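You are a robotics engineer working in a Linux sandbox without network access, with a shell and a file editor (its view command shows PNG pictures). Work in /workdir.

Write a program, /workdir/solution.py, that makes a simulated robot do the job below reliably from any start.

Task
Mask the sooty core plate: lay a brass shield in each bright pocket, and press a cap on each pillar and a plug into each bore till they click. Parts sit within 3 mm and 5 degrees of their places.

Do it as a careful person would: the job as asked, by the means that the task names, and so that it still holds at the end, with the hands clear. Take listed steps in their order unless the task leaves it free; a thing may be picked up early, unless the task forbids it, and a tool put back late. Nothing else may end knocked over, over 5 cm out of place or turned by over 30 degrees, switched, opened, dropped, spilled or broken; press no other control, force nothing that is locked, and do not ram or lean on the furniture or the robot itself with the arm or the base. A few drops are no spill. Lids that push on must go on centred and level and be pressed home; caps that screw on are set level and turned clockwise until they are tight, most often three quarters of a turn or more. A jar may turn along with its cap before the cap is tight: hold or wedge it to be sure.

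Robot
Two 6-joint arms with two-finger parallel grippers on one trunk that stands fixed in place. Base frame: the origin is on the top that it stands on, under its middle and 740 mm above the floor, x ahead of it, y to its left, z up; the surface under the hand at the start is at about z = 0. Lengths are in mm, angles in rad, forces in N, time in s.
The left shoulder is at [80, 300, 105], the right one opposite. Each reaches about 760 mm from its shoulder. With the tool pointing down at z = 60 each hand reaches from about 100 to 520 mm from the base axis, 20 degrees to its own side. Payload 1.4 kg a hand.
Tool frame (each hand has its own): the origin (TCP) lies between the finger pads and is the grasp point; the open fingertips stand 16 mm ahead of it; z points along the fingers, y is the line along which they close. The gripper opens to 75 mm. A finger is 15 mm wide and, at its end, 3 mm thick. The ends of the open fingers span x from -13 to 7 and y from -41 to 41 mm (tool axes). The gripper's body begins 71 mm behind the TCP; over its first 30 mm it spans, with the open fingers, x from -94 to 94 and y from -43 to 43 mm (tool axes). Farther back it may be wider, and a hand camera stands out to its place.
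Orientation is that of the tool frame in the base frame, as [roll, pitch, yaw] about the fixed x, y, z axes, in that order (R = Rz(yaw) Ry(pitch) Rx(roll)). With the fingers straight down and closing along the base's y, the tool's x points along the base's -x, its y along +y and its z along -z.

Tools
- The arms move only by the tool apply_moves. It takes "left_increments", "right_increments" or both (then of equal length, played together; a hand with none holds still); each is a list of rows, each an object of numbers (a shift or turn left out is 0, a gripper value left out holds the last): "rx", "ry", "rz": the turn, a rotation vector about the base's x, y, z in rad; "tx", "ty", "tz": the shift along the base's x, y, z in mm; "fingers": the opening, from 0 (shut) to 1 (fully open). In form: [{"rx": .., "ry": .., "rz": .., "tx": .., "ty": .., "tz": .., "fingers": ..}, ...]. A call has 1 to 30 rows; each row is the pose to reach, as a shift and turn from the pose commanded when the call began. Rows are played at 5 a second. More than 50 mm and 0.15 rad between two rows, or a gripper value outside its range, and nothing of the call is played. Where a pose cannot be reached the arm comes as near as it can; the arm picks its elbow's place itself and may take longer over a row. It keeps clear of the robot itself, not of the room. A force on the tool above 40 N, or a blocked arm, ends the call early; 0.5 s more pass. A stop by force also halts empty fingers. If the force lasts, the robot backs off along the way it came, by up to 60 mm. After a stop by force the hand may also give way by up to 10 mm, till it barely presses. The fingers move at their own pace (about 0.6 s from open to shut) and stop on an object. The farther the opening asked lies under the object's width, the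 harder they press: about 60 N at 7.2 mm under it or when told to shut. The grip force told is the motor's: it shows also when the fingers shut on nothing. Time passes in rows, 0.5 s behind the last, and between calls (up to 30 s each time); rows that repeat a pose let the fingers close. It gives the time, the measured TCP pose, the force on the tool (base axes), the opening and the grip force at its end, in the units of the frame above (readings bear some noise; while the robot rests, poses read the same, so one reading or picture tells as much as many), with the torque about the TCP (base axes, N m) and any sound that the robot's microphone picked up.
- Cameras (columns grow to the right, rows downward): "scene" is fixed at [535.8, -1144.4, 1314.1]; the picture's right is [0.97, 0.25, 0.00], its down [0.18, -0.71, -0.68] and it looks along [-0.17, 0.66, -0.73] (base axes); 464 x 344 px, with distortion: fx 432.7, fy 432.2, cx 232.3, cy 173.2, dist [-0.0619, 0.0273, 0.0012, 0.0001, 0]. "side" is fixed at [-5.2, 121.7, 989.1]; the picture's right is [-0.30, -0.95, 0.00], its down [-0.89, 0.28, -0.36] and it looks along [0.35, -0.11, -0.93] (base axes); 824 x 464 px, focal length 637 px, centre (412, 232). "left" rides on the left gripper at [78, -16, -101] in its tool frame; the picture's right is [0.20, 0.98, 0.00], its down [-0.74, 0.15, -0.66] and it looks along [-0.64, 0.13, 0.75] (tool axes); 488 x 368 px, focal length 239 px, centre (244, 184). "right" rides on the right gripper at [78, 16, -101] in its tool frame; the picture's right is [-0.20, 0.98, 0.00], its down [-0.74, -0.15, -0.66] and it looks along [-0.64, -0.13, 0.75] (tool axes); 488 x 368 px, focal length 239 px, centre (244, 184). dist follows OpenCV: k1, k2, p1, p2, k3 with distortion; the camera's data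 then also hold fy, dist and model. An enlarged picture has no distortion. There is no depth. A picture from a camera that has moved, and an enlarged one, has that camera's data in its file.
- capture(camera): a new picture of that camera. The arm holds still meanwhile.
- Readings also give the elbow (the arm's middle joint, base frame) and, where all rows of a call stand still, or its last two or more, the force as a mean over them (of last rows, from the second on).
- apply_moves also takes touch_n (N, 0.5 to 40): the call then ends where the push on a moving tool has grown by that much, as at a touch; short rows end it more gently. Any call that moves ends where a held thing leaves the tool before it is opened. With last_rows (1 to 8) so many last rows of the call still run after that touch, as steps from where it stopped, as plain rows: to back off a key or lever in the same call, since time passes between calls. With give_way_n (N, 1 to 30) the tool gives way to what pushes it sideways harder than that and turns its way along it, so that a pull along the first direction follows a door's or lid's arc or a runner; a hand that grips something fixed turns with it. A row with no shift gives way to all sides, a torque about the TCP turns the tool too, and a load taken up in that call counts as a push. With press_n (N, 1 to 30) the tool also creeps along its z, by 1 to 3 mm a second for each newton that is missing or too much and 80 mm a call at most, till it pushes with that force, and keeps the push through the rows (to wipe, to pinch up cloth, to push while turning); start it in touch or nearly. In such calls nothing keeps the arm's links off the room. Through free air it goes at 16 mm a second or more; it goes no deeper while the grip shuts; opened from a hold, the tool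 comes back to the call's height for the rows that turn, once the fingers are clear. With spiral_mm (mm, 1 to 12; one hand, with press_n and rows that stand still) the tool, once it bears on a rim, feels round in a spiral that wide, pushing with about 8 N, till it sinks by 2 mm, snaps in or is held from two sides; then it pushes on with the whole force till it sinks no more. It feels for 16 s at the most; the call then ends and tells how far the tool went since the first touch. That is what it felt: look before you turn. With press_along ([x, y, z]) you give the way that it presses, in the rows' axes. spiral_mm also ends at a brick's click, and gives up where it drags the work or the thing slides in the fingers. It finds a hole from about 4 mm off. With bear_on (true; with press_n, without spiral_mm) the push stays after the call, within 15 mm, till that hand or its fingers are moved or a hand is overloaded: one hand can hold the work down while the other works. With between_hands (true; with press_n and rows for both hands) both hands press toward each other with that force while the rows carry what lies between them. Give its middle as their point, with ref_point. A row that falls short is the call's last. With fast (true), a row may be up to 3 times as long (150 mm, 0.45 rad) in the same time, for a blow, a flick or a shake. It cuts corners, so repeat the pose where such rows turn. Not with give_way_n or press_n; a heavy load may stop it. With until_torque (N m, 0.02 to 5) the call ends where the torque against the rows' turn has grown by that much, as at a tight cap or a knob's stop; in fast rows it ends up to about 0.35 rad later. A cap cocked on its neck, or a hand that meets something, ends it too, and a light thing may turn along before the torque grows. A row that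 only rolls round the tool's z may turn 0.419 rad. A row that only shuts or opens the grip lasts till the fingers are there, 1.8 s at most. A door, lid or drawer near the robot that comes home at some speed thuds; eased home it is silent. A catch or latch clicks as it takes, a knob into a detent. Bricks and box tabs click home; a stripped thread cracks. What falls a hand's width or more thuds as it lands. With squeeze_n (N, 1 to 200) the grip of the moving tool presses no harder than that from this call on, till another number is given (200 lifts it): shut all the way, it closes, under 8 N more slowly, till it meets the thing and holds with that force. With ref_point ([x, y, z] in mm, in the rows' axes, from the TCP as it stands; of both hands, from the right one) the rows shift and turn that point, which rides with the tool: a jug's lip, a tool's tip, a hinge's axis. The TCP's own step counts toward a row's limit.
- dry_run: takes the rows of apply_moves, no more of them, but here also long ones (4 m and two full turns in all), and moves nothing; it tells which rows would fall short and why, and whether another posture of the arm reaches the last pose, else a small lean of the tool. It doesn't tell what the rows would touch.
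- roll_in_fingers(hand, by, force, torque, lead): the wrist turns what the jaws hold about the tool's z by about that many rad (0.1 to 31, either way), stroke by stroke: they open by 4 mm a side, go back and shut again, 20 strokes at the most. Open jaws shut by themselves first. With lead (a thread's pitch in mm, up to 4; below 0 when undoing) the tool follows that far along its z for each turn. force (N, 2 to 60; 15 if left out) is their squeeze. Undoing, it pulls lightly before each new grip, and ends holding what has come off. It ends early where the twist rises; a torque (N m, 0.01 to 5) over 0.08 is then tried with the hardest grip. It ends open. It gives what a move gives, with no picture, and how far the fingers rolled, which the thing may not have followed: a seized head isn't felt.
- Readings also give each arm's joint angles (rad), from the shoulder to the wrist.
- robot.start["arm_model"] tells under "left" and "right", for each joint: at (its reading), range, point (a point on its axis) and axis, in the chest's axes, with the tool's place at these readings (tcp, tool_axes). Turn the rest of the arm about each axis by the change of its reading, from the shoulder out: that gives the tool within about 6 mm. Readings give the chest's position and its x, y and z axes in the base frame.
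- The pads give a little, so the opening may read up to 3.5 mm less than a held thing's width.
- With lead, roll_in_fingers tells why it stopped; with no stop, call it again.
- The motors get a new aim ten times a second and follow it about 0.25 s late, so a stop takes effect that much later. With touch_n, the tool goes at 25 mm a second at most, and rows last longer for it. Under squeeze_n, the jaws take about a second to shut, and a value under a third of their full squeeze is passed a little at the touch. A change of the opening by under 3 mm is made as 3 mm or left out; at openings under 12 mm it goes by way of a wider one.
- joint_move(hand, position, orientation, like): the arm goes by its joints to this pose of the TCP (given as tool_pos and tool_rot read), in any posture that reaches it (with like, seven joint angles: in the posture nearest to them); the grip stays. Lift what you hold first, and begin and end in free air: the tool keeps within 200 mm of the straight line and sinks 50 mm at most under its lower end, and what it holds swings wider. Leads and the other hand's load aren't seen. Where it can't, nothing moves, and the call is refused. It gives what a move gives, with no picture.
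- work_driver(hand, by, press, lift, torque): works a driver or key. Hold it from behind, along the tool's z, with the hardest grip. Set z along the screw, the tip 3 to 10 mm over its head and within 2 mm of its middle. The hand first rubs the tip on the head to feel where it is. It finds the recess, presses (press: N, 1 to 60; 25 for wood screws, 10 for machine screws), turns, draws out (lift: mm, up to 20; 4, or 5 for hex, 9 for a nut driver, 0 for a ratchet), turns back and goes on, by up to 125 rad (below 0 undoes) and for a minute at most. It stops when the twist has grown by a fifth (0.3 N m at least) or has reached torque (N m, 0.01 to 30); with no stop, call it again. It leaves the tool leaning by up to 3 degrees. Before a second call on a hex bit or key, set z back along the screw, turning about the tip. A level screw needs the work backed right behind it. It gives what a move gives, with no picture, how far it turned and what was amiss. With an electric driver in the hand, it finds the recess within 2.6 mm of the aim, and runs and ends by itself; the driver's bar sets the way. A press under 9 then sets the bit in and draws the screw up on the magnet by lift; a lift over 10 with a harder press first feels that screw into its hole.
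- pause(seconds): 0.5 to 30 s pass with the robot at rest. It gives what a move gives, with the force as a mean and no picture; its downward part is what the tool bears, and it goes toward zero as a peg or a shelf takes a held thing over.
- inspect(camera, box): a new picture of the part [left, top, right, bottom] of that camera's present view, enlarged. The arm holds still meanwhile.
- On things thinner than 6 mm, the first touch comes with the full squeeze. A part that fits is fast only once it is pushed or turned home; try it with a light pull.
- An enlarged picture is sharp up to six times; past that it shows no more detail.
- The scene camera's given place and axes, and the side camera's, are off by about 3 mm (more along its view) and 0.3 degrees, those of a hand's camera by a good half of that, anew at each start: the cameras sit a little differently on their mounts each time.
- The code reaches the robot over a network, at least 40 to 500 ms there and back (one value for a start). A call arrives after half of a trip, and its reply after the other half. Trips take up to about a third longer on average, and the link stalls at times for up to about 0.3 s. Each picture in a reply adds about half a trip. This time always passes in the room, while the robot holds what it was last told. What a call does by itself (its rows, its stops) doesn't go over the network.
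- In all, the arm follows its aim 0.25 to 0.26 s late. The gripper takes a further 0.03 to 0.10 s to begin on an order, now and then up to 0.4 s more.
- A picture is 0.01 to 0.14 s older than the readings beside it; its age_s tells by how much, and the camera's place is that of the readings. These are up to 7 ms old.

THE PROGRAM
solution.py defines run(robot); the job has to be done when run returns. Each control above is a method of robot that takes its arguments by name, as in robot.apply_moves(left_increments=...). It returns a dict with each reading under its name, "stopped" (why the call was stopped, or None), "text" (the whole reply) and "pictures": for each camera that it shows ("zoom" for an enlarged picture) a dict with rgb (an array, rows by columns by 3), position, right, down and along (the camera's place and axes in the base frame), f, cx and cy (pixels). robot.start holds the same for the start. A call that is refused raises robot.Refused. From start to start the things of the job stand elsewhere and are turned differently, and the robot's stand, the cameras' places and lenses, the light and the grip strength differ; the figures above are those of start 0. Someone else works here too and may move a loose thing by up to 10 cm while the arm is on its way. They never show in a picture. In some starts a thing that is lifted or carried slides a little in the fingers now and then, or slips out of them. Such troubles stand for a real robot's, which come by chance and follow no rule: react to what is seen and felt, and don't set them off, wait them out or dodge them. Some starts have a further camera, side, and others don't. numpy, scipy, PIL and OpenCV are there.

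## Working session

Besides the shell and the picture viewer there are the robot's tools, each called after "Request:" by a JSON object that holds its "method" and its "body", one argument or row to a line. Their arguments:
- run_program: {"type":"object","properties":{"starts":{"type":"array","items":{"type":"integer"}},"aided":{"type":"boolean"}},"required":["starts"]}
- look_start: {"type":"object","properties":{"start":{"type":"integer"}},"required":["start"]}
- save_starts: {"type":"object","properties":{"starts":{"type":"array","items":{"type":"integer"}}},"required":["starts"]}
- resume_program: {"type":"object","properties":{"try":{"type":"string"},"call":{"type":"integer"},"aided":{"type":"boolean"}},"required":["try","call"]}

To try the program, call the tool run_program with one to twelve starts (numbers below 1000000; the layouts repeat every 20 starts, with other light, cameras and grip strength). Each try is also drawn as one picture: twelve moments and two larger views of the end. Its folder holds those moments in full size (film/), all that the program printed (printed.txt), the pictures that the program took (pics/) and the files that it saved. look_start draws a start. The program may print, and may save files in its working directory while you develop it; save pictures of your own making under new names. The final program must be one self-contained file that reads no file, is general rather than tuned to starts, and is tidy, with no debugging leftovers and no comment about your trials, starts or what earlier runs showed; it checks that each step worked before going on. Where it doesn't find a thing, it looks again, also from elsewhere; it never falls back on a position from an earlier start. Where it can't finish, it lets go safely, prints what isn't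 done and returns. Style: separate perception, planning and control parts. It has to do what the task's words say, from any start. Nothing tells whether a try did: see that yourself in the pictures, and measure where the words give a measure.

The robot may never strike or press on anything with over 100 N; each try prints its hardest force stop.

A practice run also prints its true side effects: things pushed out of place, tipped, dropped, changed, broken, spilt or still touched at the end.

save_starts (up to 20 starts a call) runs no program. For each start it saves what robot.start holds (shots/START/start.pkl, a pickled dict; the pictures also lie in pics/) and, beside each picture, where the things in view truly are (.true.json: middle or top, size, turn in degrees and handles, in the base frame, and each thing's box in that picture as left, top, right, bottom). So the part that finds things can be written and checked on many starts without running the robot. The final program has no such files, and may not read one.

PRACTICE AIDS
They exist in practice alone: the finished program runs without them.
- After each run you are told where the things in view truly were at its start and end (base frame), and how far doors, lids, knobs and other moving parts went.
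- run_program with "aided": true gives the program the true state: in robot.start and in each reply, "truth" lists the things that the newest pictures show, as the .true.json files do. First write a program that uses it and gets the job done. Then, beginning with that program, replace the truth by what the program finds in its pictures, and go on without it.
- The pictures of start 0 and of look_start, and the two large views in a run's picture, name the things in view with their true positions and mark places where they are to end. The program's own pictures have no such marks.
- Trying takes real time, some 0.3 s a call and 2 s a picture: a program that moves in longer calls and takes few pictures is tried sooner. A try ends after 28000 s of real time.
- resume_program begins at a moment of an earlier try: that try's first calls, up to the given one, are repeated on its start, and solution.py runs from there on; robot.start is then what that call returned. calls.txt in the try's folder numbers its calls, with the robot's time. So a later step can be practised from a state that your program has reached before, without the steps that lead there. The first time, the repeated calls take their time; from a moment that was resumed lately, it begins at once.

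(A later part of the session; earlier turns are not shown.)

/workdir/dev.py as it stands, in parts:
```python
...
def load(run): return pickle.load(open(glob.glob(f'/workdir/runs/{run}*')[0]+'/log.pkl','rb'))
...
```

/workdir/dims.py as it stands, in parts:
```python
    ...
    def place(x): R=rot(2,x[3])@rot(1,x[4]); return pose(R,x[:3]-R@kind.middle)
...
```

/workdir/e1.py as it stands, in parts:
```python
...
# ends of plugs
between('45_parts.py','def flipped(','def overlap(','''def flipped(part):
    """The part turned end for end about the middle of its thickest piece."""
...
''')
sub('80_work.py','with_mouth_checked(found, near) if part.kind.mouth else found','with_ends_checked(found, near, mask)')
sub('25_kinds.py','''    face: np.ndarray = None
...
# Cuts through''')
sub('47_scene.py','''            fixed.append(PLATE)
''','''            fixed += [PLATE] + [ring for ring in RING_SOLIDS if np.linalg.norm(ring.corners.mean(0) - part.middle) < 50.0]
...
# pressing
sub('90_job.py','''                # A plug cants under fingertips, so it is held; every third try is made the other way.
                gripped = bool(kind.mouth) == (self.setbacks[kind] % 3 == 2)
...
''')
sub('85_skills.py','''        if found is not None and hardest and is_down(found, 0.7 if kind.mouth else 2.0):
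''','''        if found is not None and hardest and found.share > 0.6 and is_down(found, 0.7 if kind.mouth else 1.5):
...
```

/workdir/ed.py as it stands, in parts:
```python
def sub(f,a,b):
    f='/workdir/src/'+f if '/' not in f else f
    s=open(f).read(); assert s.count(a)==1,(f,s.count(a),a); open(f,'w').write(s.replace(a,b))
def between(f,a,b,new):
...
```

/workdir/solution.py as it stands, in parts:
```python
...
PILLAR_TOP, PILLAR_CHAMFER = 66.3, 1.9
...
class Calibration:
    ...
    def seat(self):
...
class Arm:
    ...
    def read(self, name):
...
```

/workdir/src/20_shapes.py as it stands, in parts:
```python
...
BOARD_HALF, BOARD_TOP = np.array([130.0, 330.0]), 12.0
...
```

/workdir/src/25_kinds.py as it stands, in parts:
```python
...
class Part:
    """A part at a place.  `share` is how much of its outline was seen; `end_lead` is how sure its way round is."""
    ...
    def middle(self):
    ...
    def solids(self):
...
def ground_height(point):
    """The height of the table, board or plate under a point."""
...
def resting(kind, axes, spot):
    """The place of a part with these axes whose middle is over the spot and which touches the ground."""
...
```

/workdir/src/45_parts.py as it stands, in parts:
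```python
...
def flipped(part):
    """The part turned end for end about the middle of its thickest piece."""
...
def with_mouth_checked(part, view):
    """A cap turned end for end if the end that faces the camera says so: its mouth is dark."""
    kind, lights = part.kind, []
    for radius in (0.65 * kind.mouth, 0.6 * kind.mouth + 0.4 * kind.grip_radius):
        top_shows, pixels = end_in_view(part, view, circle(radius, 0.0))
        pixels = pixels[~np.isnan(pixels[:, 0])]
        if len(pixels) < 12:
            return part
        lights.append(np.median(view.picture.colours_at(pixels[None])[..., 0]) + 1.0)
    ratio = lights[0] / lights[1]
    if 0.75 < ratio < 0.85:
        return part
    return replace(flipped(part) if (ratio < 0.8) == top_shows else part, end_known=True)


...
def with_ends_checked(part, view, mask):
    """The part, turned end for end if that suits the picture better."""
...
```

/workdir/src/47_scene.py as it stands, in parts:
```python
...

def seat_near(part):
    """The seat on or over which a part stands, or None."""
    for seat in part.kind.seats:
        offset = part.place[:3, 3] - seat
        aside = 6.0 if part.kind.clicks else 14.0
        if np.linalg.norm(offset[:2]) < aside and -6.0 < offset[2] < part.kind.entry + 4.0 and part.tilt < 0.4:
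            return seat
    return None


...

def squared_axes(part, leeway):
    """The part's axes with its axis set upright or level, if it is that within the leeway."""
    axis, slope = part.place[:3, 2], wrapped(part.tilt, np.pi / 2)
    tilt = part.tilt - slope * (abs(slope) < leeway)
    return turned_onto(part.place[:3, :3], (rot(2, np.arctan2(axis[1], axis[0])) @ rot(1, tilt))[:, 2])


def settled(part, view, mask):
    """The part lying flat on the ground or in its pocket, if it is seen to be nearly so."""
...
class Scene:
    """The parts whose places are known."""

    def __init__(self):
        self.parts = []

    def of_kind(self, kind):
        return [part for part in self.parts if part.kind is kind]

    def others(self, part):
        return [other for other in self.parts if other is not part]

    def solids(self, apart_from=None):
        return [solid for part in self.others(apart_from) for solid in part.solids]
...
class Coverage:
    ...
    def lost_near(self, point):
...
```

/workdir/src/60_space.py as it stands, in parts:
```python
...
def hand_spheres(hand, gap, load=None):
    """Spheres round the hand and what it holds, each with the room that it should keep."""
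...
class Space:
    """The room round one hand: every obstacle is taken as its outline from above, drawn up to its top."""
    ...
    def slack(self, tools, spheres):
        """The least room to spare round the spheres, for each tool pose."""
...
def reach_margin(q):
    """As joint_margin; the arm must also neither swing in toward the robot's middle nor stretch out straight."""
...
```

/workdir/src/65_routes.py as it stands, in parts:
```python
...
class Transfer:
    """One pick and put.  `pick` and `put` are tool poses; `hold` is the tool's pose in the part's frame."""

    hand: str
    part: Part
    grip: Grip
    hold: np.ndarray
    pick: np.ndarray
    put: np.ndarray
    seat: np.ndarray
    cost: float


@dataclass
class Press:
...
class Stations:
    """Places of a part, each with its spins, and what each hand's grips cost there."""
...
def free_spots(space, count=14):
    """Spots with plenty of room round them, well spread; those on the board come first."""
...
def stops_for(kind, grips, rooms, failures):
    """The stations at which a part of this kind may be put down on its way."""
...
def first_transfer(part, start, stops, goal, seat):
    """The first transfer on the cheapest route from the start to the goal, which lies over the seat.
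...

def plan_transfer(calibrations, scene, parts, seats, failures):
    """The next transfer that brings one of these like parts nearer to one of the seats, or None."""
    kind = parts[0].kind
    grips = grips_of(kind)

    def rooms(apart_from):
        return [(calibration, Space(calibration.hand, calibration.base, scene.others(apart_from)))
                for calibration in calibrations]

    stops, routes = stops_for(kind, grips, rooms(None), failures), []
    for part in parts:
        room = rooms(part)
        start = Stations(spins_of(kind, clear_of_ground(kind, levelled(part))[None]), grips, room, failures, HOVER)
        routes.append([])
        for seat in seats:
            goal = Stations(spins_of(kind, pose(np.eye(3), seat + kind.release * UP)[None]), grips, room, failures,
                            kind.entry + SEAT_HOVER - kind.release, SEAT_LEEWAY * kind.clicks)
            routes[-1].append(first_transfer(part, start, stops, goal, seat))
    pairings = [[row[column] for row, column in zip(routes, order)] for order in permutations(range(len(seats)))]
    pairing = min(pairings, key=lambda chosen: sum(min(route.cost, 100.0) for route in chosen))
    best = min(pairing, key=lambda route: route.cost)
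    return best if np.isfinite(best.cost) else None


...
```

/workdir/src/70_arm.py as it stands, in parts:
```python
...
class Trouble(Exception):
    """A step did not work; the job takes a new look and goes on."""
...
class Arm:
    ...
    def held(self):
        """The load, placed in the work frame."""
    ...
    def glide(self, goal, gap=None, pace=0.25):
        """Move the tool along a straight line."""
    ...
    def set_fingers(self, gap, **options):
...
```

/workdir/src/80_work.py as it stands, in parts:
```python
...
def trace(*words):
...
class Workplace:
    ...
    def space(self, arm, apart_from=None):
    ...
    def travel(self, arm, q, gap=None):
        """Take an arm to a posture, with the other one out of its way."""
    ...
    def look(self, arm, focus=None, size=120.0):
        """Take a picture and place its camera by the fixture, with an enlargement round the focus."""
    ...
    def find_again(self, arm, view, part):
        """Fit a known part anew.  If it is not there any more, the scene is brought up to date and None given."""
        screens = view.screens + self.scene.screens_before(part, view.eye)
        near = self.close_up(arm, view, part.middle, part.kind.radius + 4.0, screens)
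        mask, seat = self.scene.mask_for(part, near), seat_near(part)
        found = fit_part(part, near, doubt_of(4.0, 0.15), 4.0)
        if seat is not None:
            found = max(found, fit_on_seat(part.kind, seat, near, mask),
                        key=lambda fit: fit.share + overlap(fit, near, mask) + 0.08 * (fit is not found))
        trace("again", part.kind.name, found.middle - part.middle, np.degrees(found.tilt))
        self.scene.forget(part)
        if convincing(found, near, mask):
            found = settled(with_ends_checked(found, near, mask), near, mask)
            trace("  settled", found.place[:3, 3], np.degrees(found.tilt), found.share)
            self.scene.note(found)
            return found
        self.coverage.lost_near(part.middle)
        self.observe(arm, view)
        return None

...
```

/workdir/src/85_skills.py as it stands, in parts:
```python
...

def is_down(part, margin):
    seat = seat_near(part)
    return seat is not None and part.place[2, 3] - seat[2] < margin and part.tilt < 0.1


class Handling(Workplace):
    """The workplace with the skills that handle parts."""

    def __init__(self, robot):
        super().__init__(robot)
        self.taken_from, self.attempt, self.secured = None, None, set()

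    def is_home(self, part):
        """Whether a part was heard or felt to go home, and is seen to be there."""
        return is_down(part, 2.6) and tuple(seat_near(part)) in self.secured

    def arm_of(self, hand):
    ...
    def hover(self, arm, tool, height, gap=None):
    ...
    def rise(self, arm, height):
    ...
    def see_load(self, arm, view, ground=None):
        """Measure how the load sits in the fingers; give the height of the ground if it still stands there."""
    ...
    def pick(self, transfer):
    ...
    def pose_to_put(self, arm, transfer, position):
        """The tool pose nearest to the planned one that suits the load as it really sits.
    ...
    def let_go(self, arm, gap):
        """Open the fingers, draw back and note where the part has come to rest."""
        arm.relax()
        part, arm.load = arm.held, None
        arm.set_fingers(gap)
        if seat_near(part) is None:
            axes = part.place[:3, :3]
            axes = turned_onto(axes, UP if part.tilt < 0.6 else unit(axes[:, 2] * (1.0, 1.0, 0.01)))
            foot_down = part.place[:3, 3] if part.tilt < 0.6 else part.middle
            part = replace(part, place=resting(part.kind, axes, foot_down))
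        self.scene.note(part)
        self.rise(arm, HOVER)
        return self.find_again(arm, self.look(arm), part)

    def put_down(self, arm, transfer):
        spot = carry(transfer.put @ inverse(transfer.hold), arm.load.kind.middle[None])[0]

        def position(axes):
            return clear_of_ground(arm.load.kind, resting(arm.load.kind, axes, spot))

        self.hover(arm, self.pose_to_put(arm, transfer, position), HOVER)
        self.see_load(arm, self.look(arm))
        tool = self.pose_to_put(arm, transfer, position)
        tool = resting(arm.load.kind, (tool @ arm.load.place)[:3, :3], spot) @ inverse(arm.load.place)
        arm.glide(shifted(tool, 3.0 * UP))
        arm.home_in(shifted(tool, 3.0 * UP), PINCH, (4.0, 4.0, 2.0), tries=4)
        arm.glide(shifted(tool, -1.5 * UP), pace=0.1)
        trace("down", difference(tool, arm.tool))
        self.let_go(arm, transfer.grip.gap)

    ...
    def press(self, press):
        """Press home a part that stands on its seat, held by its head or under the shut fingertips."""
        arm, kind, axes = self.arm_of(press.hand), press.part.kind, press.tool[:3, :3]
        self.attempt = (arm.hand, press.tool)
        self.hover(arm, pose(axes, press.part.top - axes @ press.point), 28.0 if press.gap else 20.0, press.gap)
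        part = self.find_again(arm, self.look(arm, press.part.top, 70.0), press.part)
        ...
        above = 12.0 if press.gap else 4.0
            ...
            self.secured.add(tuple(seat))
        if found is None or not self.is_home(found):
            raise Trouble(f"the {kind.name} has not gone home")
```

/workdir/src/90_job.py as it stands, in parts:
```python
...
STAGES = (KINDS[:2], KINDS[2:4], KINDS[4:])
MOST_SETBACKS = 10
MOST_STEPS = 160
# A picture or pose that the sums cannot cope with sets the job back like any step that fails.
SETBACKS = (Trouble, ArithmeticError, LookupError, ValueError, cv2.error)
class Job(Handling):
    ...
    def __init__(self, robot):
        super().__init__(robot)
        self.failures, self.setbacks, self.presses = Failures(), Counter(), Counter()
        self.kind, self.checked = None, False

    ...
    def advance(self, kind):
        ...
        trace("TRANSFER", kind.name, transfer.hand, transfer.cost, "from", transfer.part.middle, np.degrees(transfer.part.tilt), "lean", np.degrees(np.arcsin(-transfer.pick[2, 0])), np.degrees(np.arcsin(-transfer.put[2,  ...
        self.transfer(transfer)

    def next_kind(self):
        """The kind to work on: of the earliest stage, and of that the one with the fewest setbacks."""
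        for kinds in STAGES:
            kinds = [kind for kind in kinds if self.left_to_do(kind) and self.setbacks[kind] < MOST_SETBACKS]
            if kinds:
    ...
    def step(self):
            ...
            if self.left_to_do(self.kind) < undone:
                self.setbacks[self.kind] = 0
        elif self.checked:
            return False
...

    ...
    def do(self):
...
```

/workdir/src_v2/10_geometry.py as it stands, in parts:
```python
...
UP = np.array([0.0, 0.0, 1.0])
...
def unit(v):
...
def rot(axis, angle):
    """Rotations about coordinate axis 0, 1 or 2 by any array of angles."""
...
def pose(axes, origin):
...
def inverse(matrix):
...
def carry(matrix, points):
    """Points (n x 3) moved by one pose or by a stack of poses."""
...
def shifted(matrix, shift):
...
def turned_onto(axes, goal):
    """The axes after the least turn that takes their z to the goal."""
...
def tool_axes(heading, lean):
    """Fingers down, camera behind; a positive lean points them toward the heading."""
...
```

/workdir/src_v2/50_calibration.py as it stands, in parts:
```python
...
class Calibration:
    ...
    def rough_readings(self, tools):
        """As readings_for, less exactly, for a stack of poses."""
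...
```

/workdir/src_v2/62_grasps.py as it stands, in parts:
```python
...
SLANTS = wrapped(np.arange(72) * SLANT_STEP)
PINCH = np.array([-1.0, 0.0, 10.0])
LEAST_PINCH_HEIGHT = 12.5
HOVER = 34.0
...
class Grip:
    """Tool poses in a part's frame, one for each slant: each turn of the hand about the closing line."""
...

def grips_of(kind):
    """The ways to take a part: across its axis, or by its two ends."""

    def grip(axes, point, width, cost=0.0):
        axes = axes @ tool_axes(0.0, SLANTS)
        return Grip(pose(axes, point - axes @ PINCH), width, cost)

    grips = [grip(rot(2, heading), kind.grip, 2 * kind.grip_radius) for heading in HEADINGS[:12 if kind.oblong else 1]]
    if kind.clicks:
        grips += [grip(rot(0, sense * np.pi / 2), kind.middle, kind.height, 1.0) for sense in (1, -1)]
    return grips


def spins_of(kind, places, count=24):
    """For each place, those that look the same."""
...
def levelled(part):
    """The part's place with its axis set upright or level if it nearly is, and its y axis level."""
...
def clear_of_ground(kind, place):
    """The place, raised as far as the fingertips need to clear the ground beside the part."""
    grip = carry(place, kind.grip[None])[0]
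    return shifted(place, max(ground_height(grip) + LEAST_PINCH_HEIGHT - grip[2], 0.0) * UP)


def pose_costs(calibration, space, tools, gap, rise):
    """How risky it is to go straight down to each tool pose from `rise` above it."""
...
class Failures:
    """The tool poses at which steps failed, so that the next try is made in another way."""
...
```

View /workdir/v/a.png

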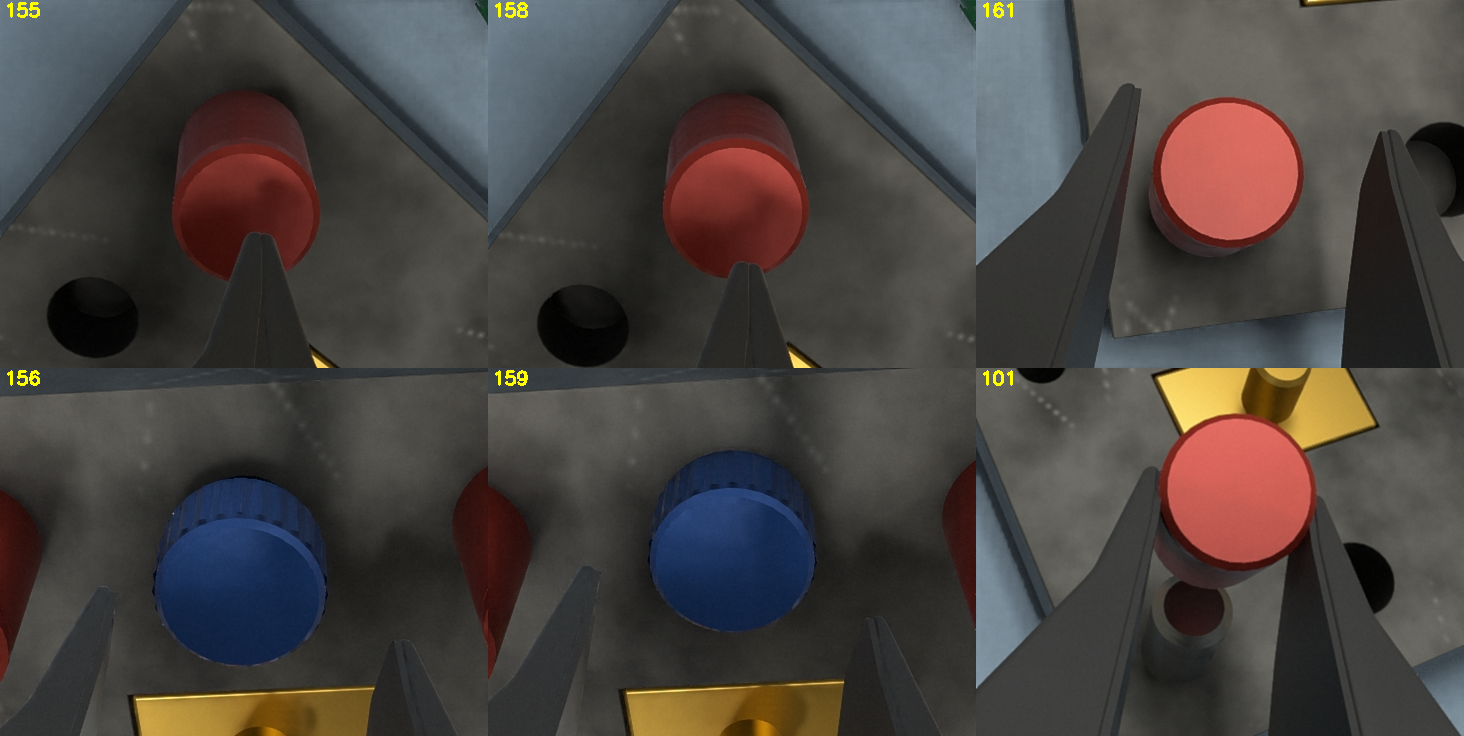

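```bash
cd /workdir && python - <<'EOF'
from ed import *
sub('45_parts.py','''    """A cap turned end for end if the end that faces the camera says so: its mouth is dark."""
    kind, lights = part.kind, []
''','''    """A cap turned end for end if the end that faces the camera says so: its mouth is dark.

    One that is down over a pillar can only be mouth first.
    """
    for cap_either_way in (part, flipped(part)):
        if seat_near(cap_either_way) is not None and cap_either_way.place[2, 3] < PILLAR_TOP - 6.0:
            return replace(cap_either_way, end_known=True)
    kind, lights = part.kind, []
''')
s=open('/workdir/src/45_parts.py').read().replace('cap_either_way','upright'); open('/workdir/src/45_parts.py','w').write(s)
# move seat_near and on_level_ground next to Part
s=open('/workdir/src/47_scene.py').read()
i=s.index('def seat_near'); j=s.index('def squared_axes'); blk=s[i:j]
open('/workdir/src/47_scene.py','w').write(s[:i]+s[j:])
open('/workdir/src/25_kinds.py','a').write('\n\n'+blk.rstrip()+'\n')
sub('85_skills.py','''part.place[2, 3] - seat[2] < margin and part.tilt < 0.1
''','''part.place[2, 3] - seat[2] < margin and part.tilt < (0.2 if part.kind.clicks else 0.1)
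''')
sub('80_work.py','''            found = settled(with_ends_checked(found, near, mask), near, mask)
''','''            if not self.is_home(found):
                found = with_ends_checked(found, near, mask)
            found = settled(found, near, mask)
''')
sub('85_skills.py','''        self.taken_from, self.attempt, self.secured = None, None, set()

    def is_home(self, part):
        """Whether a part was heard or felt to go home, and is seen to be there."""
        return is_down(part, 2.6) and tuple(seat_near(part)) in self.secured
''','''        self.taken_from, self.attempt = None, None
''')
s=open('/workdir/src/85_skills.py').read()
i=s.index('def is_down'); j=s.index('class Handling'); blk=s[i:j]
s=(s[:i]+s[j:]).replace('self.secured','self.scene.secured').replace('self.is_home','self.scene.is_home'); open('/workdir/src/85_skills.py','w').write(s)
open('/workdir/src/25_kinds.py','a').write('\n\n'+blk.rstrip()+'\n')
for f in ('80_work.py','90_job.py'):
    s=open('/workdir/src/'+f).read().replace('self.is_home','self.scene.is_home'); open('/workdir/src/'+f,'w').write(s)
sub('47_scene.py','''    """The parts whose places are known."""

    def __init__(self):
        self.parts = []
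''','''    """The parts whose places are known, and the seats on which one was heard or felt to go home."""

    def __init__(self):
        self.parts, self.secured = [], set()

    def is_home(self, part):
        return is_down(part, 2.6) and tuple(seat_near(part)) in self.secured
''')
EOF
./build.sh; tail -32 src/25_kinds.py; python -m pyflakes solution.py 2>&1 | head; which flake8 pylint pycodestyle black ruff
```

```text
def ground_height(point):
    """The height of the table, board or plate under a point."""
    for half, top in ((PLATE_HALF, PLATE_TOP), (BOARD_HALF, BOARD_TOP)):
        if np.all(abs(point[:2]) < half):
            return top
    return 0.0


def resting(kind, axes, spot):
    """The place of a part with these axes whose middle is over the spot and which touches the ground."""
    origin = np.append(spot[:2] - (axes @ kind.middle)[:2], ground_height(spot) - (kind.corners @ axes[2]).min())
    return pose(axes, origin)


def seat_near(part):
    """The seat on or over which a part stands, or None."""
    for seat in part.kind.seats:
        offset = part.place[:3, 3] - seat
        aside = 6.0 if part.kind.clicks else 14.0
        if np.linalg.norm(offset[:2]) < aside and -6.0 < offset[2] < part.kind.entry + 4.0 and part.tilt < 0.4:
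            return seat
    return None


def on_level_ground(part):
    return part.tilt < 0.02 and seat_near(part) is None


def is_down(part, margin):
    seat = seat_near(part)
    return seat is not None and part.place[2, 3] - seat[2] < margin and part.tilt < (0.2 if part.kind.clicks else 0.1)
python3.13: No module named pyflakeswhich: no flake8 in (/usr/local/sbin:/usr/local/bin:/usr/sbin:/usr/bin:/sbin:/bin)
which: no pylint in (/usr/local/sbin:/usr/local/bin:/usr/sbin:/usr/bin:/sbin:/bin)
which: no pycodestyle in (/usr/local/sbin:/usr/local/bin:/usr/sbin:/usr/bin:/sbin:/bin)
which: no black in (/usr/local/sbin:/usr/local/bin:/usr/sbin:/usr/bin:/sbin:/bin)
which: no ruff in (/usr/local/sbin:/usr/local/bin:/usr/sbin:/usr/bin:/sbin:/bin)
```

```bash
cd /workdir && python - <<'EOF'
from ed import *
sub('62_grasps.py','''def grips_of(kind):
    """The ways to take a part: across its axis, or by its two ends."""

    def grip(axes, point, width, cost=0.0):
        axes = axes @ tool_axes(0.0, SLANTS)
        return Grip(pose(axes, point - axes @ PINCH), width, cost)

    grips = [grip(rot(2, heading), kind.grip, 2 * kind.grip_radius) for heading in HEADINGS[:12 if kind.oblong else 1]]
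    if kind.clicks:
        grips += [grip(rot(0, sense * np.pi / 2), kind.middle, kind.height, 1.0) for sense in (1, -1)]
    return grips
''','''def grip_at(axes, point, width, cost=0.0):
    axes = axes @ tool_axes(0.0, SLANTS)
    return Grip(pose(axes, point - axes @ PINCH), width, cost)


def grips_of(kind):
    """The ways to take a part: across its axis, or by its two ends."""
    headings = HEADINGS[:12 if kind.oblong else 1]
    grips = [grip_at(rot(2, heading), kind.grip, 2 * kind.grip_radius) for heading in headings]
    if kind.clicks:
        grips += [grip_at(rot(0, sense * np.pi / 2), kind.middle, kind.height, 1.0) for sense in (1, -1)]
    return grips


def rim_grips_of(kind):
    """The ways to take a shield by its leaf."""
    leaf = kind.solids[0].corners
    turns = rot(2, (0.0, np.pi / 2)[:1 + kind.oblong])
    return [grip_at(axes, leaf.mean(0), np.ptp(leaf @ axes[:, 1])) for axes in turns]
''')
sub('62_grasps.py','''    grip = carry(place, kind.grip[None])[0]
    return shifted(place, max(ground_height(grip) + LEAST_PINCH_HEIGHT - grip[2], 0.0) * UP)
''','''    grip = carry(place, kind.grip[None])[0]
    lift = max(ground_height(grip) + LEAST_PINCH_HEIGHT - grip[2], 0.0)
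    return place if is_overturned(Part(kind, place)) else shifted(place, lift * UP)
''')
sub('25_kinds.py','''def is_down(''','''def is_overturned(part):
    """Whether this is a shield that lies on its knob."""
    return not part.kind.clicks and part.tilt > 1.2


def is_down(''')
sub('65_routes.py','''def plan_transfer(calibrations, scene, parts, seats, failures):
    """The next transfer that brings one of these like parts nearer to one of the seats, or None."""
    kind = parts[0].kind
    grips = grips_of(kind)

    def rooms(apart_from):
        return [(calibration, Space(calibration.hand, calibration.base, scene.others(apart_from)))
                for calibration in calibrations]

    stops, routes = stops_for(kind, grips, rooms(None), failures), []
    for part in parts:
        room = rooms(part)
''','''def rooms_for(calibrations, parts):
    return [(calibration, Space(calibration.hand, calibration.base, parts)) for calibration in calibrations]


def plan_righting(calibrations, scene, part, failures):
    """The transfer that tips an overturned shield so that it falls upright, or as far as can be.  Or None."""
    kind, rooms = part.kind, rooms_for(calibrations, scene.others(part))
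    grips = rim_grips_of(kind)
    ways = [(rot(2, heading) @ rot(1, tilt) @ rot(2, spin), spot, cost) for tilt, cost in ((0.55, 0.0), (2.1, 8.0))
            for heading in HEADINGS for spin in (0.0, np.pi / 2)[:len(grips)] for spot in free_spots(rooms[0][1])]
    if not ways:
        return None
    places = np.array([resting(kind, axes, spot) for axes, spot, _ in ways])
    goal = Stations(spins_of(kind, places, 2), grips, rooms, failures, HOVER, extra=[cost for *_, cost in ways])
    start = Stations(spins_of(kind, levelled(part)[None]), grips, rooms, failures, HOVER)
    transfer = first_transfer(part, start, [], goal, None)
    return transfer if np.isfinite(transfer.cost) else None


def plan_transfer(calibrations, scene, parts, seats, failures):
    """The next transfer that brings one of these like parts nearer to one of the seats, or None."""
    if is_overturned(parts[0]):
        return plan_righting(calibrations, scene, parts[0], failures)
    kind = parts[0].kind
    grips = grips_of(kind)
    stops, routes = stops_for(kind, grips, rooms_for(calibrations, scene.parts), failures), []
    for part in parts:
        room = rooms_for(calibrations, scene.others(part))
''')
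EOF
cat > ex_flip.py <<'EOF'


class FlipJob(Job):
    done = None
    def transfer(self, t):
        self.done = self.done or set()
        kind = t.part.kind
        if kind.clicks: raise SystemExit
        if kind in self.done: return super().transfer(t)
        self.done.add(kind)
        arm = self.arm_of(t.hand); place = clear_of_ground(kind, levelled(t.part)); space = self.space(arm, t.part)
        best = (np.inf,)
        for g in grips_of(kind):
            for sp in spins_of(kind, place):
                for i in (5, 6, 7, 8):
                    tool = sp @ g.holds[i]; c = pose_costs(arm.calibration, space, tool[None], g.gap, HOVER)[0] - 0.2 * i
                    if c < best[0]: best = (c, g, g.holds[i], tool)
        t = replace(t, grip=best[1], hold=best[2], pick=best[3]); self.pick(t)
        best = (np.inf,); space = self.space(arm)
        for spot in free_spots(space):
            if spot[2] < 1: continue
            for h in HEADINGS:
                for lean in (-80, -90, -100):
                    for z in (100, 115, 130):
                        tool = pose(tool_axes(h, np.radians(lean)), spot + z * UP); q = arm.calibration.rough_readings(tool)
                        if reach_margin(q) > 0.06 and space.slack(tool[None], hand_spheres(arm.hand, 30.0))[0] > 3:
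                            c = lean / 10 + z / 30 + np.linalg.norm(spot[:2] - (0, np.sign(spot[1]) * 220)) / 50
                            if c < best[0]: best = (c, q, lean, z, spot)
        trace('FLIP', best[2:]); self.travel(arm, best[1]); trace('tilt', np.degrees(arm.held.tilt))
        self.coverage.lost_near(arm.held.middle); arm.load = None; arm.set_fingers(60.0); self.rise(arm, 40.0)


def experiment(robot):
    try: FlipJob(robot).do()
    except SystemExit: pass
EOF
./build.sh ex_flip.py && echo ok
```

```text
ok
```

Request:
{"method": "run_program", "body": {
  "starts": [9,12,4],
  "aided": true
}}

```text
start 9: the program ran to its end; ended at 1029 s after 754 calls; force stops 0; side effects: none; picture: runs/017_start9/film.png
truly, at the start (base frame, mm): oblong shield middle [355.0, -232.0, 25.0], turned -43.0 degrees; round shield middle [409.0, 241.0, 25.0], turned -113.0 degrees; pillar cap middle [273.0, 66.0, 24.0], turned -3.0 degrees; pillar cap middle [429.0, -138.0, 24.0], turned -29.0 degrees; pillar cap middle [345.0, 288.0, 24.0], turned 40.0 degrees; wide pillar cap middle [490.0, 171.0, 29.0], turned -41.0 degrees; large bore plug middle [418.0, -193.0, 27.0], turned -70.0 degrees; large bore plug middle [274.0, 130.0, 27.0], turned -102.0 degrees; small bore plug middle [331.0, -176.0, 22.0], turned -15.0 degrees; small bore plug middle [283.0, -209.0, 22.0], turned 74.0 degrees; blue t-shirt middle [343.0, -471.0, 46.0], its own corners (two of the hem, then the upper outer ends) [[386.0, -373.0, 2.0], [367.0, -405.0, 2.0], [303.0, -374.0, 31.0], [317.0, -375.0, 4.0]], the middle of its top edge [322.0, -530.0, 79.0], 12% lying open; sooty core plate middle [372.0, 30.0, 39.0], turned -90.0 degrees; blue kit board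 middle [372.0, 30.0, 11.0], turned -90.0 degrees
truly, at the end (base frame, mm): oblong shield middle [372.0, 58.0, 42.0], turned -90.0 degrees; round shield middle [372.0, 2.0, 42.0], turned 89.0 degrees; pillar cap middle [273.0, 66.0, 24.0], turned -3.0 degrees; pillar cap middle [429.0, -138.0, 24.0], turned -29.0 degrees; pillar cap middle [345.0, 288.0, 24.0], turned 40.0 degrees; wide pillar cap middle [490.0, 171.0, 29.0], turned -41.0 degrees; large bore plug middle [418.0, -193.0, 27.0], turned -70.0 degrees; large bore plug middle [274.0, 130.0, 27.0], turned -102.0 degrees; small bore plug middle [21.0, -56.0, 10.0], turned 143.0 degrees; small bore plug middle [283.0, -208.0, 22.0], turned 74.0 degrees; sooty core plate middle [372.0, 30.0, 39.0], turned -90.0 degrees; blue kit board middle [372.0, 30.0, 11.0], turned -90.0 degrees; blue t-shirt middle [343.0, -471.0, 46.0], its own corners (two of the hem, then the upper outer ends) [[386.0, -373.0, 2.0], [367.0, -405.0, 2.0], [303.0, -374.0, 31.0], [317.0, -375.0, 4.0]], the middle of its top edge [322.0, -530.0, 79.0], 12% lying open; folded blue t-shirt middle [381.0, -749.0, 29.0], turned -89.0 degrees; folded blue t-shirt middle [398.0, -744.0, 9.0], turned -91.0 degrees
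cpu 94

start 12: the program ran to its end; ended at 3066 s after 2610 calls; force stops 0; side effects: none; picture: runs/017_start12/film.png
truly, at the start (base frame, mm): oblong shield middle [213.0, -103.0, 25.0], turned -4.0 degrees; round shield middle [432.0, 192.0, 25.0], turned -166.0 degrees; pillar cap middle [331.0, 220.0, 24.0], turned 1.0 degrees; pillar cap middle [439.0, -207.0, 24.0], turned 91.0 degrees; pillar cap middle [290.0, 153.0, 24.0], turned -7.0 degrees; wide pillar cap middle [406.0, 82.0, 29.0], turned 8.0 degrees; large bore plug middle [409.0, -313.0, 27.0], turned -165.0 degrees; large bore plug middle [216.0, 110.0, 27.0], turned -30.0 degrees; small bore plug middle [284.0, -247.0, 22.0], turned -7.0 degrees; small bore plug middle [239.0, -249.0, 22.0], turned -91.0 degrees; sooty core plate middle [322.0, -70.0, 39.0], turned -90.0 degrees; blue kit board middle [322.0, -70.0, 11.0], turned -90.0 degrees; blue t-shirt middle [293.0, -571.0, 46.0], its own corners (two of the hem, then the upper outer ends) [[336.0, -473.0, 2.0], [317.0, -505.0, 2.0], [253.0, -474.0, 31.0], [267.0, -475.0, 4.0]], the middle of its top edge [272.0, -630.0, 79.0], 12% lying open
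truly, at the end (base frame, mm): oblong shield middle [322.0, -42.0, 42.0], turned 90.0 degrees; round shield middle [321.0, -98.0, 42.0], turned 104.0 degrees; pillar cap middle [333.0, 222.0, 24.0], turned 39.0 degrees; pillar cap middle [441.0, -206.0, 24.0], turned 46.0 degrees; pillar cap middle [291.0, 156.0, 24.0], turned 71.0 degrees; wide pillar cap middle [406.0, 82.0, 29.0], turned 8.0 degrees; large bore plug middle [409.0, -313.0, 27.0], turned -166.0 degrees; large bore plug middle [216.0, 110.0, 27.0], turned -31.0 degrees; small bore plug middle [285.0, -244.0, 22.0], turned 83.0 degrees; small bore plug middle [241.0, -249.0, 22.0], turned -3.0 degrees; sooty core plate middle [322.0, -70.0, 39.0], turned -90.0 degrees; blue kit board middle [322.0, -70.0, 11.0], turned -90.0 degrees; blue t-shirt middle [293.0, -571.0, 46.0], its own corners (two of the hem, then the upper outer ends) [[336.0, -473.0, 2.0], [317.0, -505.0, 2.0], [253.0, -474.0, 31.0], [267.0, -475.0, 4.0]], the middle of its top edge [272.0, -630.0, 79.0], 12% lying open; folded blue t-shirt middle [331.0, -849.0, 29.0], turned -89.0 degrees; folded blue t-shirt middle [348.0, -844.0, 9.0], turned -91.0 degrees
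cpu 317

start 4: the program ran to its end; ended at 334 s after 255 calls; force stops 0; side effects: none; picture: runs/017_start4/film.png
truly, at the start (base frame, mm): oblong shield middle [264.0, -259.0, 25.0], turned 96.0 degrees; round shield middle [158.0, 25.0, 25.0], turned -138.0 degrees; pillar cap middle [381.0, 242.0, 24.0], turned -19.0 degrees; pillar cap middle [383.0, -120.0, 24.0], turned 154.0 degrees; pillar cap middle [280.0, 199.0, 24.0], turned -77.0 degrees; wide pillar cap middle [225.0, 140.0, 29.0], turned -43.0 degrees; large bore plug middle [327.0, -249.0, 27.0], turned 164.0 degrees; large bore plug middle [264.0, 257.0, 27.0], turned 33.0 degrees; small bore plug middle [315.0, -164.0, 22.0], turned -101.0 degrees; small bore plug middle [202.0, -295.0, 27.0], turned -90.0 degrees; blue t-shirt middle [243.0, -521.0, 46.0], its own corners (two of the hem, then the upper outer ends) [[286.0, -423.0, 2.0], [267.0, -455.0, 2.0], [203.0, -424.0, 31.0], [217.0, -425.0, 4.0]], the middle of its top edge [222.0, -580.0, 79.0], 12% lying open; sooty core plate middle [272.0, -20.0, 39.0], turned -90.0 degrees; blue kit board middle [272.0, -20.0, 11.0], turned -90.0 degrees
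truly, at the end (base frame, mm): oblong shield middle [272.0, 8.0, 42.0], turned 90.0 degrees; round shield middle [272.0, -48.0, 42.0], turned -9.0 degrees; pillar cap middle [381.0, 240.0, 24.0], turned -83.0 degrees; pillar cap middle [381.0, -120.0, 24.0], turned 171.0 degrees; pillar cap middle [282.0, 201.0, 24.0], turned 30.0 degrees; wide pillar cap middle [225.0, 140.0, 29.0], turned -43.0 degrees; large bore plug middle [327.0, -249.0, 27.0], turned 164.0 degrees; large bore plug middle [264.0, 257.0, 27.0], turned 33.0 degrees; small bore plug middle [313.0, -164.0, 22.0], turned 171.0 degrees; small bore plug middle [202.0, -295.0, 27.0], turned -90.0 degrees; sooty core plate middle [272.0, -20.0, 39.0], turned -90.0 degrees; blue kit board middle [272.0, -20.0, 11.0], turned -90.0 degrees; blue t-shirt middle [243.0, -521.0, 46.0], its own corners (two of the hem, then the upper outer ends) [[286.0, -423.0, 2.0], [267.0, -455.0, 2.0], [203.0, -424.0, 31.0], [217.0, -425.0, 4.0]], the middle of its top edge [222.0, -580.0, 79.0], 12% lying open; folded blue t-shirt middle [281.0, -799.0, 29.0], turned -89.0 degrees; folded blue t-shirt middle [298.0, -794.0, 9.0], turned -91.0 degrees
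cpu 34
```

```bash
cd /workdir && for s in 4 9 12; do echo == $s; grep "TRANSFER\|FLIP\|tilt\|TROUBLE\|settled\|identify" runs/017_start$s/trace.txt | sed 's/  */ /g' | awk '/FLIP/{f=1} f' | cut -c1-150 | head -42; done
```

```text
== 4
[51 p32 t70] FLIP (-80, 115, array([ 45., 290., 12.]))
[53 p32 t81] tilt 117.98
[58 p34 t90] identify round shield [ 68.34 365.52 17.76] 9.00 True
[58 p34 t90] TRANSFER round shield left 5.61 from [ 68.34 365.52 17.76] 9.00 lean -22.08 -20.00 to None [ 44.36 287.6 39.74] 
[61 p36 t94] settled [ 77.31 369.17 -0. ] 0.00 0.86
[61 p36 t94] TROUBLE the round shield lies otherwise than was thought
[64 p37 t97] TRANSFER round shield left 4.94 from [ 77.31 369.17 12.5 ] 0.00 lean 45.00 45.00 to [ 0. -28. 30.] [ 5.5 -22.5 54.36] 
[68 p39 t106] settled [ 76.66 372.54 0. ] 0.00 0.37
[73 p41 t111] TROUBLE the round shield does not show in the fingers as it should
[82 p43 t120] settled [ 71.32 372.63 0. ] 0.00 0.38
[83 p44 t120] TRANSFER round shield left 6.33 from [ 71.32 372.63 12.5 ] 0.00 lean 45.00 45.00 to [ 0. -28. 30.] [ 5.5 -22.5 54.36] 
[86 p46 t123] settled [ 73.69 372.71 0. ] 0.01 0.37
[91 p48 t128] TROUBLE the round shield does not show in the fingers as it should
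[100 p50 t137] settled [ 68.9 373.62 0. ] 0.00 0.36
[101 p51 t137] TRANSFER oblong shield right 2.33 from [ -7.39 -241.64 24.5 ] 0.00 lean 0.00 -0.00 to [ 0. 28. 30.] [ 0.26 27.03 58. ] 
[105 p53 t149] settled [ -6.72 -241.1 12. ] 0.00 0.99
[114 p57 t157] FLIP (-80, 100, array([ 0., -245., 12.]))
[116 p57 t171] tilt 117.85
[121 p59 t178] identify oblong shield [ 80.91 -277.11 36.25] 1.63 True
[121 p59 t178] TRANSFER oblong shield right 4.37 from [ 80.91 -277.11 36.25] 1.63 lean -0.00 -0.00 to None [ 90. -156. 40.] 
[125 p61 t189] settled [ 80.65 -277.08 22.97] 3.31 0.86
[142 p67 t211] settled [ 87.81 -154.92 12.01] 0.00 0.69
[142 p67 t211] TRANSFER oblong shield right 2.33 from [ 87.81 -154.92 24.51] 0.00 lean 0.00 -0.00 to [ 0. 28. 30.] [-0.97 27.74 58. ] 
[145 p69 t217] settled [ 88.63 -155.72 12. ] 0.00 0.64
[181 p84 t246] settled [-0.09 28.27 29.99] 0.01 0.81
[181 p84 t246] TRANSFER round shield left 6.46 from [ 68.9 373.62 12.5 ] 0.00 lean 45.00 45.00 to [ 0. -28. 30.] [ -3.89 -21.26 54.36] 
[185 p86 t257] settled [ 71.07 372.22 0. ] 0.01 0.36
[191 p88 t263] TROUBLE the round shield does not show in the fingers as it should
[200 p90 t272] settled [ 69.11 372.78 0.01] 0.01 0.40
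[201 p91 t272] TRANSFER round shield left 7.07 from [ 69.11 372.78 12.51] 0.01 lean 45.00 45.00 to [ 0. -28. 30.] [ -3.89 -21.26 54.36] 
[204 p93 t274] settled [ 70.62 372.33 0.01] 0.01 0.40
[210 p95 t280] TROUBLE the round shield does not show in the fingers as it should
[219 p97 t290] settled [ 65.98 371.37 0.01] 0.01 0.38
[220 p98 t290] TRANSFER round shield left 7.28 from [ 65.98 371.37 12.51] 0.01 lean -25.00 -25.00 to [ 0. -28. 30.] [ 2.88 -26.34 57.49] 
[224 p100 t301] settled [ 67.06 367.81 0. ] 0.00 0.91
[255 p112 t334] settled [ -0.15 -28.25 30. ] 0.00 0.55
[255 p112 t334] TRANSFER wide cap right 2.16 from [-46.79 160.07 28.63] 0.00 lean -10.00 -10.00 to [ 48. -80. 37.1] [ 47.62 -79.35 85.12] 
== 9
[50 p32 t76] FLIP (-80, 115, array([ 0., 200., 12.]))
[52 p32 t88] tilt 118.24
[57 p34 t94] identify round shield [ -8.36 195.55 20.82] 127.91 True
[57 p34 t94] TRANSFER round shield left 10.07 from [ -8.38 195.87 24.52] 127.91 lean -2.91 4.68 to None [-200.01 0. 28.66] 
[61 p36 t104] settled [-15.89 189.4 31.79] 125.20 0.91
[79 p43 t132] identify round shield [-198.26 4.28 25.6 ] 29.46 True
[79 p43 t132] TRANSFER round shield left 4.84 from [-195.09 5.05 20.69] 29.46 lean 10.54 40.00 to None [ 83.77 286.4 37.02] 
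[84 p46 t143] identify round shield [-189.49 5.25 10.15] 127.36 True
[84 p46 t143] TROUBLE the round shield is not where it was
[87 p47 t148] TRANSFER round shield right 10.06 from [-189.22 6.78 12.47] 127.36 lean -2.36 4.68 to None [-200.01 0. 28.66] 
[91 p49 t160] settled [-201.41 9.81 20.37] 119.10 0.64
[107 p55 t180] settled [-203.34 -1.62 20.57] 116.50 0.58
[107 p55 t180] TRANSFER round shield right 10.05 from [-192.16 -1.33 14.99] 116.50 lean 3.50 -0.32 to None [-199.14 0. 28.78] 
[110 p57 t184] settled [-203.04 -1.53 20.38] 119.22 0.67
[128 p63 t205] settled [-202.95 -0.97 20.51] 117.47 0.63
[128 p63 t205] TRANSFER round shield right 10.05 from [-191.86 -0.88 14.75] 117.47 lean 2.53 -0.32 to None [-199.14 0. 28.78] 
[131 p65 t208] settled [-202.54 -0.93 20.39] 119.08 0.70
[147 p71 t227] settled [-200.7 -2.02 20.51] 117.46 0.66
[147 p71 t227] TRANSFER round shield right 10.05 from [-189.61 -2.02 14.75] 117.46 lean 2.54 -0.32 to None [-199.14 0. 28.78] 
[150 p73 t231] settled [-200.51 -1.66 20.41] 118.82 0.67
[166 p79 t250] settled [-201.53 -1.4 20.5 ] 117.60 0.63
[166 p79 t250] TRANSFER round shield right 10.05 from [-190.45 -1.24 14.71] 117.60 lean 2.40 -0.32 to None [-199.14 0. 28.78] 
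[169 p81 t253] settled [-201.16 -1.64 20.36] 119.34 0.69
[185 p87 t272] settled [-202.42 -0.76 20.51] 117.51 0.63
[185 p87 t272] TRANSFER round shield right 10.05 from [-191.34 -0.48 14.74] 117.51 lean 2.49 -0.32 to None [-199.14 0. 28.78] 
[188 p89 t275] settled [-202.16 -0.53 20.39] 119.07 0.68
[205 p95 t295] settled [-201.54 -0.82 20.51] 117.51 0.63
[205 p95 t295] TRANSFER round shield right 10.05 from [-190.46 -0.64 14.74] 117.51 lean 2.49 -0.32 to None [-199.14 0. 28.78] 
[208 p97 t299] settled [-201.34 -0.35 20.41] 118.83 0.69
[224 p103 t318] settled [-202.08 -1.25 20.53] 117.26 0.62
[224 p103 t318] TRANSFER round shield right 10.05 from [-190.97 -1.24 14.8 ] 117.26 lean 2.74 -0.32 to None [-199.14 0. 28.78] 
[227 p105 t321] settled [-201.59 -1.11 20.4 ] 118.93 0.69
[246 p111 t343] settled [-202.81 0.3 20.51] 117.51 0.66
[246 p111 t343] TRANSFER round shield right 10.05 from [-191.72 0.3 14.74] 117.51 lean 2.49 -0.32 to None [-199.14 0. 28.78] 
[249 p113 t347] settled [-202.56 0.49 20.37] 119.30 0.69
[270 p119 t370] settled [-201.69 -1.05 20.51] 117.57 0.65
[270 p119 t370] TRANSFER round shield right 10.05 from [-190.61 -1.03 14.72] 117.57 lean 2.43 -0.32 to None [-199.14 0. 28.78] 
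[273 p121 t374] settled [-201.5 -0.9 20.4] 118.93 0.67
[292 p127 t396] settled [-201.58 0.38 20.5 ] 117.62 0.60
[292 p127 t396] TRANSFER round shield right 10.05 from [-190.51 0.46 14.71] 117.62 lean 2.38 -0.32 to None [-199.14 0. 28.78] 
[295 p129 t400] settled [-201.59 0.68 20.37] 119.17 0.70
[314 p135 t422] settled [-201.76 -0.96 20.51] 117.47 0.64
== 12
[50 p32 t68] FLIP (-80, 115, array([ 45., 200., 12.]))
[52 p32 t79] tilt 118.42
[57 p34 t85] identify round shield [ 56.32 205.25 17.62] 128.57 True
[60 p36 t91] identify round shield [ 57.23 205.13 21.34] 125.51 True
[60 p36 t91] TRANSFER round shield left 10.06 from [ 54.42 205.19 24.48] 125.51 lean 0.51 -4.68 to None [ 39.33 194.33 40.83] 
[63 p38 t96] settled [ 63.17 209.72 32.45] 128.94 0.77
[83 p45 t122] identify round shield [ 46.02 201.17 21.6 ] 128.87 True
[86 p47 t126] identify round shield [ 47.15 202.89 22.58] 126.51 True
[86 p47 t126] TRANSFER round shield left 10.06 from [ 46.82 202.58 24.4 ] 126.51 lean 1.51 -4.68 to None [ 39.33 194.33 40.83] 
[89 p49 t129] settled [ 40.08 195.1 32.47] 128.98 0.59
[107 p56 t147] identify round shield [ 45.97 200.07 22.09] 128.76 True
[110 p58 t150] identify round shield [ 47.04 201.45 22.44] 126.51 True
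[110 p58 t150] TRANSFER round shield left 10.06 from [ 46.7 201.13 24.41] 126.51 lean 1.51 -4.68 to None [ 39.33 194.33 40.83] 
[113 p60 t154] settled [ 39.42 194.41 32.49] 129.05 0.59
[131 p67 t172] identify round shield [ 44.25 201.46 21.3 ] 128.91 True
[134 p69 t178] identify round shield [ 45.98 202.95 23.31] 125.85 True
[134 p69 t178] TRANSFER round shield left 10.06 from [ 45.22 202.97 24.4 ] 125.85 lean 0.85 -4.68 to None [ 39.33 194.33 40.83] 
[138 p72 t184] identify round shield [ 42.17 198.81 13.8 ] 126.04 True
[138 p72 t184] TROUBLE the round shield is not where it was
[141 p73 t188] TRANSFER round shield left 12.31 from [ 42.17 198.81 13.8 ] 126.04 lean -1.04 4.68 to None [-52.08 147.92 40.66] 
[145 p75 t196] settled [ 36.42 195.02 32.09] 122.49 0.60
[145 p75 t196] TROUBLE the round shield lies otherwise than was thought
[148 p76 t200] TRANSFER round shield left 10.57 from [ 45. 201.15 25.38] 122.49 lean -17.49 -15.32 to None [-196.3 73.31 28.69] 
[151 p78 t203] settled [ 37.89 195.98 31.81] 126.42 0.91
[170 p85 t224] identify round shield [-182.41 64.96 11.44] 126.64 True
[170 p85 t224] TRANSFER round shield left 10.52 from [-182.7 64.89 12.42] 126.64 lean 31.64 25.32 to None [ 92.14 287.86 39.39] 
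[174 p87 t235] settled [-188.57 56.02 19.74] 126.12 0.72
[196 p94 t260] identify round shield [ 89.13 290.45 23.46] 125.76 True
[196 p94 t260] TRANSFER round shield left 10.06 from [ 88.29 291.11 24.42] 125.76 lean 0.76 -4.68 to None [ 95.67 284.33 40.83] 
[199 p96 t265] settled [ 95.69 284.29 32.45] 128.93 0.74
[216 p103 t281] identify round shield [ 89.49 291.22 21.52] 128.79 True
[219 p105 t286] identify round shield [ 91.14 294.47 22.47] 127.77 True
[219 p105 t286] TRANSFER round shield left 10.06 from [ 88.12 292.08 24.51] 127.77 lean 2.77 -4.68 to None [ 95.67 284.33 40.83] 
[222 p107 t290] settled [ 95.6 285.48 32.47] 128.95 0.71
[244 p114 t311] identify round shield [ 89.1 289.09 21.42] 128.78 True
[247 p116 t316] identify round shield [ 90.04 291.73 23.08] 127.55 True
[247 p116 t316] TRANSFER round shield left 10.06 from [ 88. 290.1 24.49] 127.55 lean 2.55 -4.68 to None [ 95.67 284.33 40.83] 
[250 p118 t320] settled [ 94.47 282.53 32.47] 128.96 0.69
[267 p125 t337] identify round shield [ 82.75 286.3 21.95] 128.61 True
[272 p128 t344] identify round shield [ 84.45 287.14 23.14] 127.73 True
[272 p128 t344] TRANSFER round shield left 10.06 from [ 82.28 286.79 24.51] 127.73 lean 2.73 -4.68 to None [ 95.67 284.33 40.83] 
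[275 p130 t348] settled [ 85.23 277.97 32.46] 128.90 0.60
```

```bash
cd /workdir && python - <<'EOF'
from ed import *
sub('65_routes.py','''    """One pick and put.  `pick` and `put` are tool poses; `hold` is the tool's pose in the part's frame."""
''','''    """One pick and put.  `pick` and `put` are tool poses; `hold` is the tool's pose in the part's frame.

    With no `seat` the part is put down on the ground, or let go `fall` above it.
    """
''')
sub('65_routes.py','''    seat: np.ndarray
    cost: float

''','''    seat: np.ndarray
    cost: float
    fall: float = 0.0

''')
between('65_routes.py','''    grips = rim_grips_of(kind)
''','''

def plan_transfer(''','''    grips, spots = rim_grips_of(kind), free_spots(rooms[0][1])
    if not spots:
        return None
    start = Stations(spins_of(kind, levelled(part)[None]), grips, rooms, failures, HOVER)
    for tilt, fall in ((0.6, 12.0), (0.9, 12.0), (2.1, 0.0)):
        places = np.array([shifted(resting(kind, rot(2, heading) @ rot(1, tilt) @ rot(2, spin), spot), fall * UP)
                           for spot in spots for heading in HEADINGS for spin in (0.0, np.pi / 2)[:len(grips)]])
        goal = Stations(spins_of(kind, places, 2), grips, rooms, failures, HOVER,
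                        extra=BOARD_TOP > np.array([ground_height(place[:3, 3]) for place in places]))
        transfer = first_transfer(part, start, [], goal, None)
        if transfer.cost < 8.0:
            break
    return replace(transfer, fall=fall) if np.isfinite(transfer.cost) else None
''')
between('85_skills.py','''        spot = carry(transfer.put @ inverse(transfer.hold), arm.load.kind.middle[None])[0]
''','''        arm.glide(shifted(tool, 3.0 * UP))
''','''        kind = arm.load.kind
        spot = carry(transfer.put @ inverse(transfer.hold), kind.middle[None])[0]

        def landing(axes):
            return shifted(resting(kind, axes, spot), transfer.fall * UP)

        def position(axes):
            return clear_of_ground(kind, landing(axes))

        self.hover(arm, self.pose_to_put(arm, transfer, position), HOVER)
        self.see_load(arm, self.look(arm))
        tool = self.pose_to_put(arm, transfer, position)
        tool = landing((tool @ arm.load.place)[:3, :3]) @ inverse(arm.load.place)
''')
sub('85_skills.py','''            axes = part.place[:3, :3]
            axes = turned_onto(axes, UP if part.tilt < 0.6 else unit(axes[:, 2] * (1.0, 1.0, 0.01)))
            foot_down = part.place[:3, 3] if part.tilt < 0.6 else part.middle
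            part = replace(part, place=resting(part.kind, axes, foot_down))
''','''            axes, stands = part.place[:3, :3], part.tilt < 0.7
            axes = turned_onto(axes, UP if stands else unit(axes[:, 2] * (1.0, 1.0, 0.01)))
            part = replace(part, place=resting(part.kind, axes, part.place[:3, 3] if stands else part.middle))
''')
sub('90_job.py','''        self.transfer(transfer)

''','''        self.transfer(transfer)
        self.moves[kind] += 1
        if self.moves[kind] > MOST_MOVES and transfer.seat is None:
            raise Trouble(f"the {kind.name} comes no nearer to its seat")

''')
sub('90_job.py','''        self.failures, self.setbacks, self.presses = Failures(), Counter(), Counter()
''','''        self.failures = Failures()
        self.setbacks, self.moves, self.presses = Counter(), Counter(), Counter()
''')
sub('90_job.py','''                self.setbacks[self.kind] = 0
''','''                self.setbacks[self.kind] = self.moves[self.kind] = 0
''')
sub('90_job.py','''MOST_SETBACKS = 10
''','''MOST_SETBACKS = 10
MOST_MOVES = 4
''')
EOF
./build.sh ex_flip.py && echo ok
```

```text
ok
```

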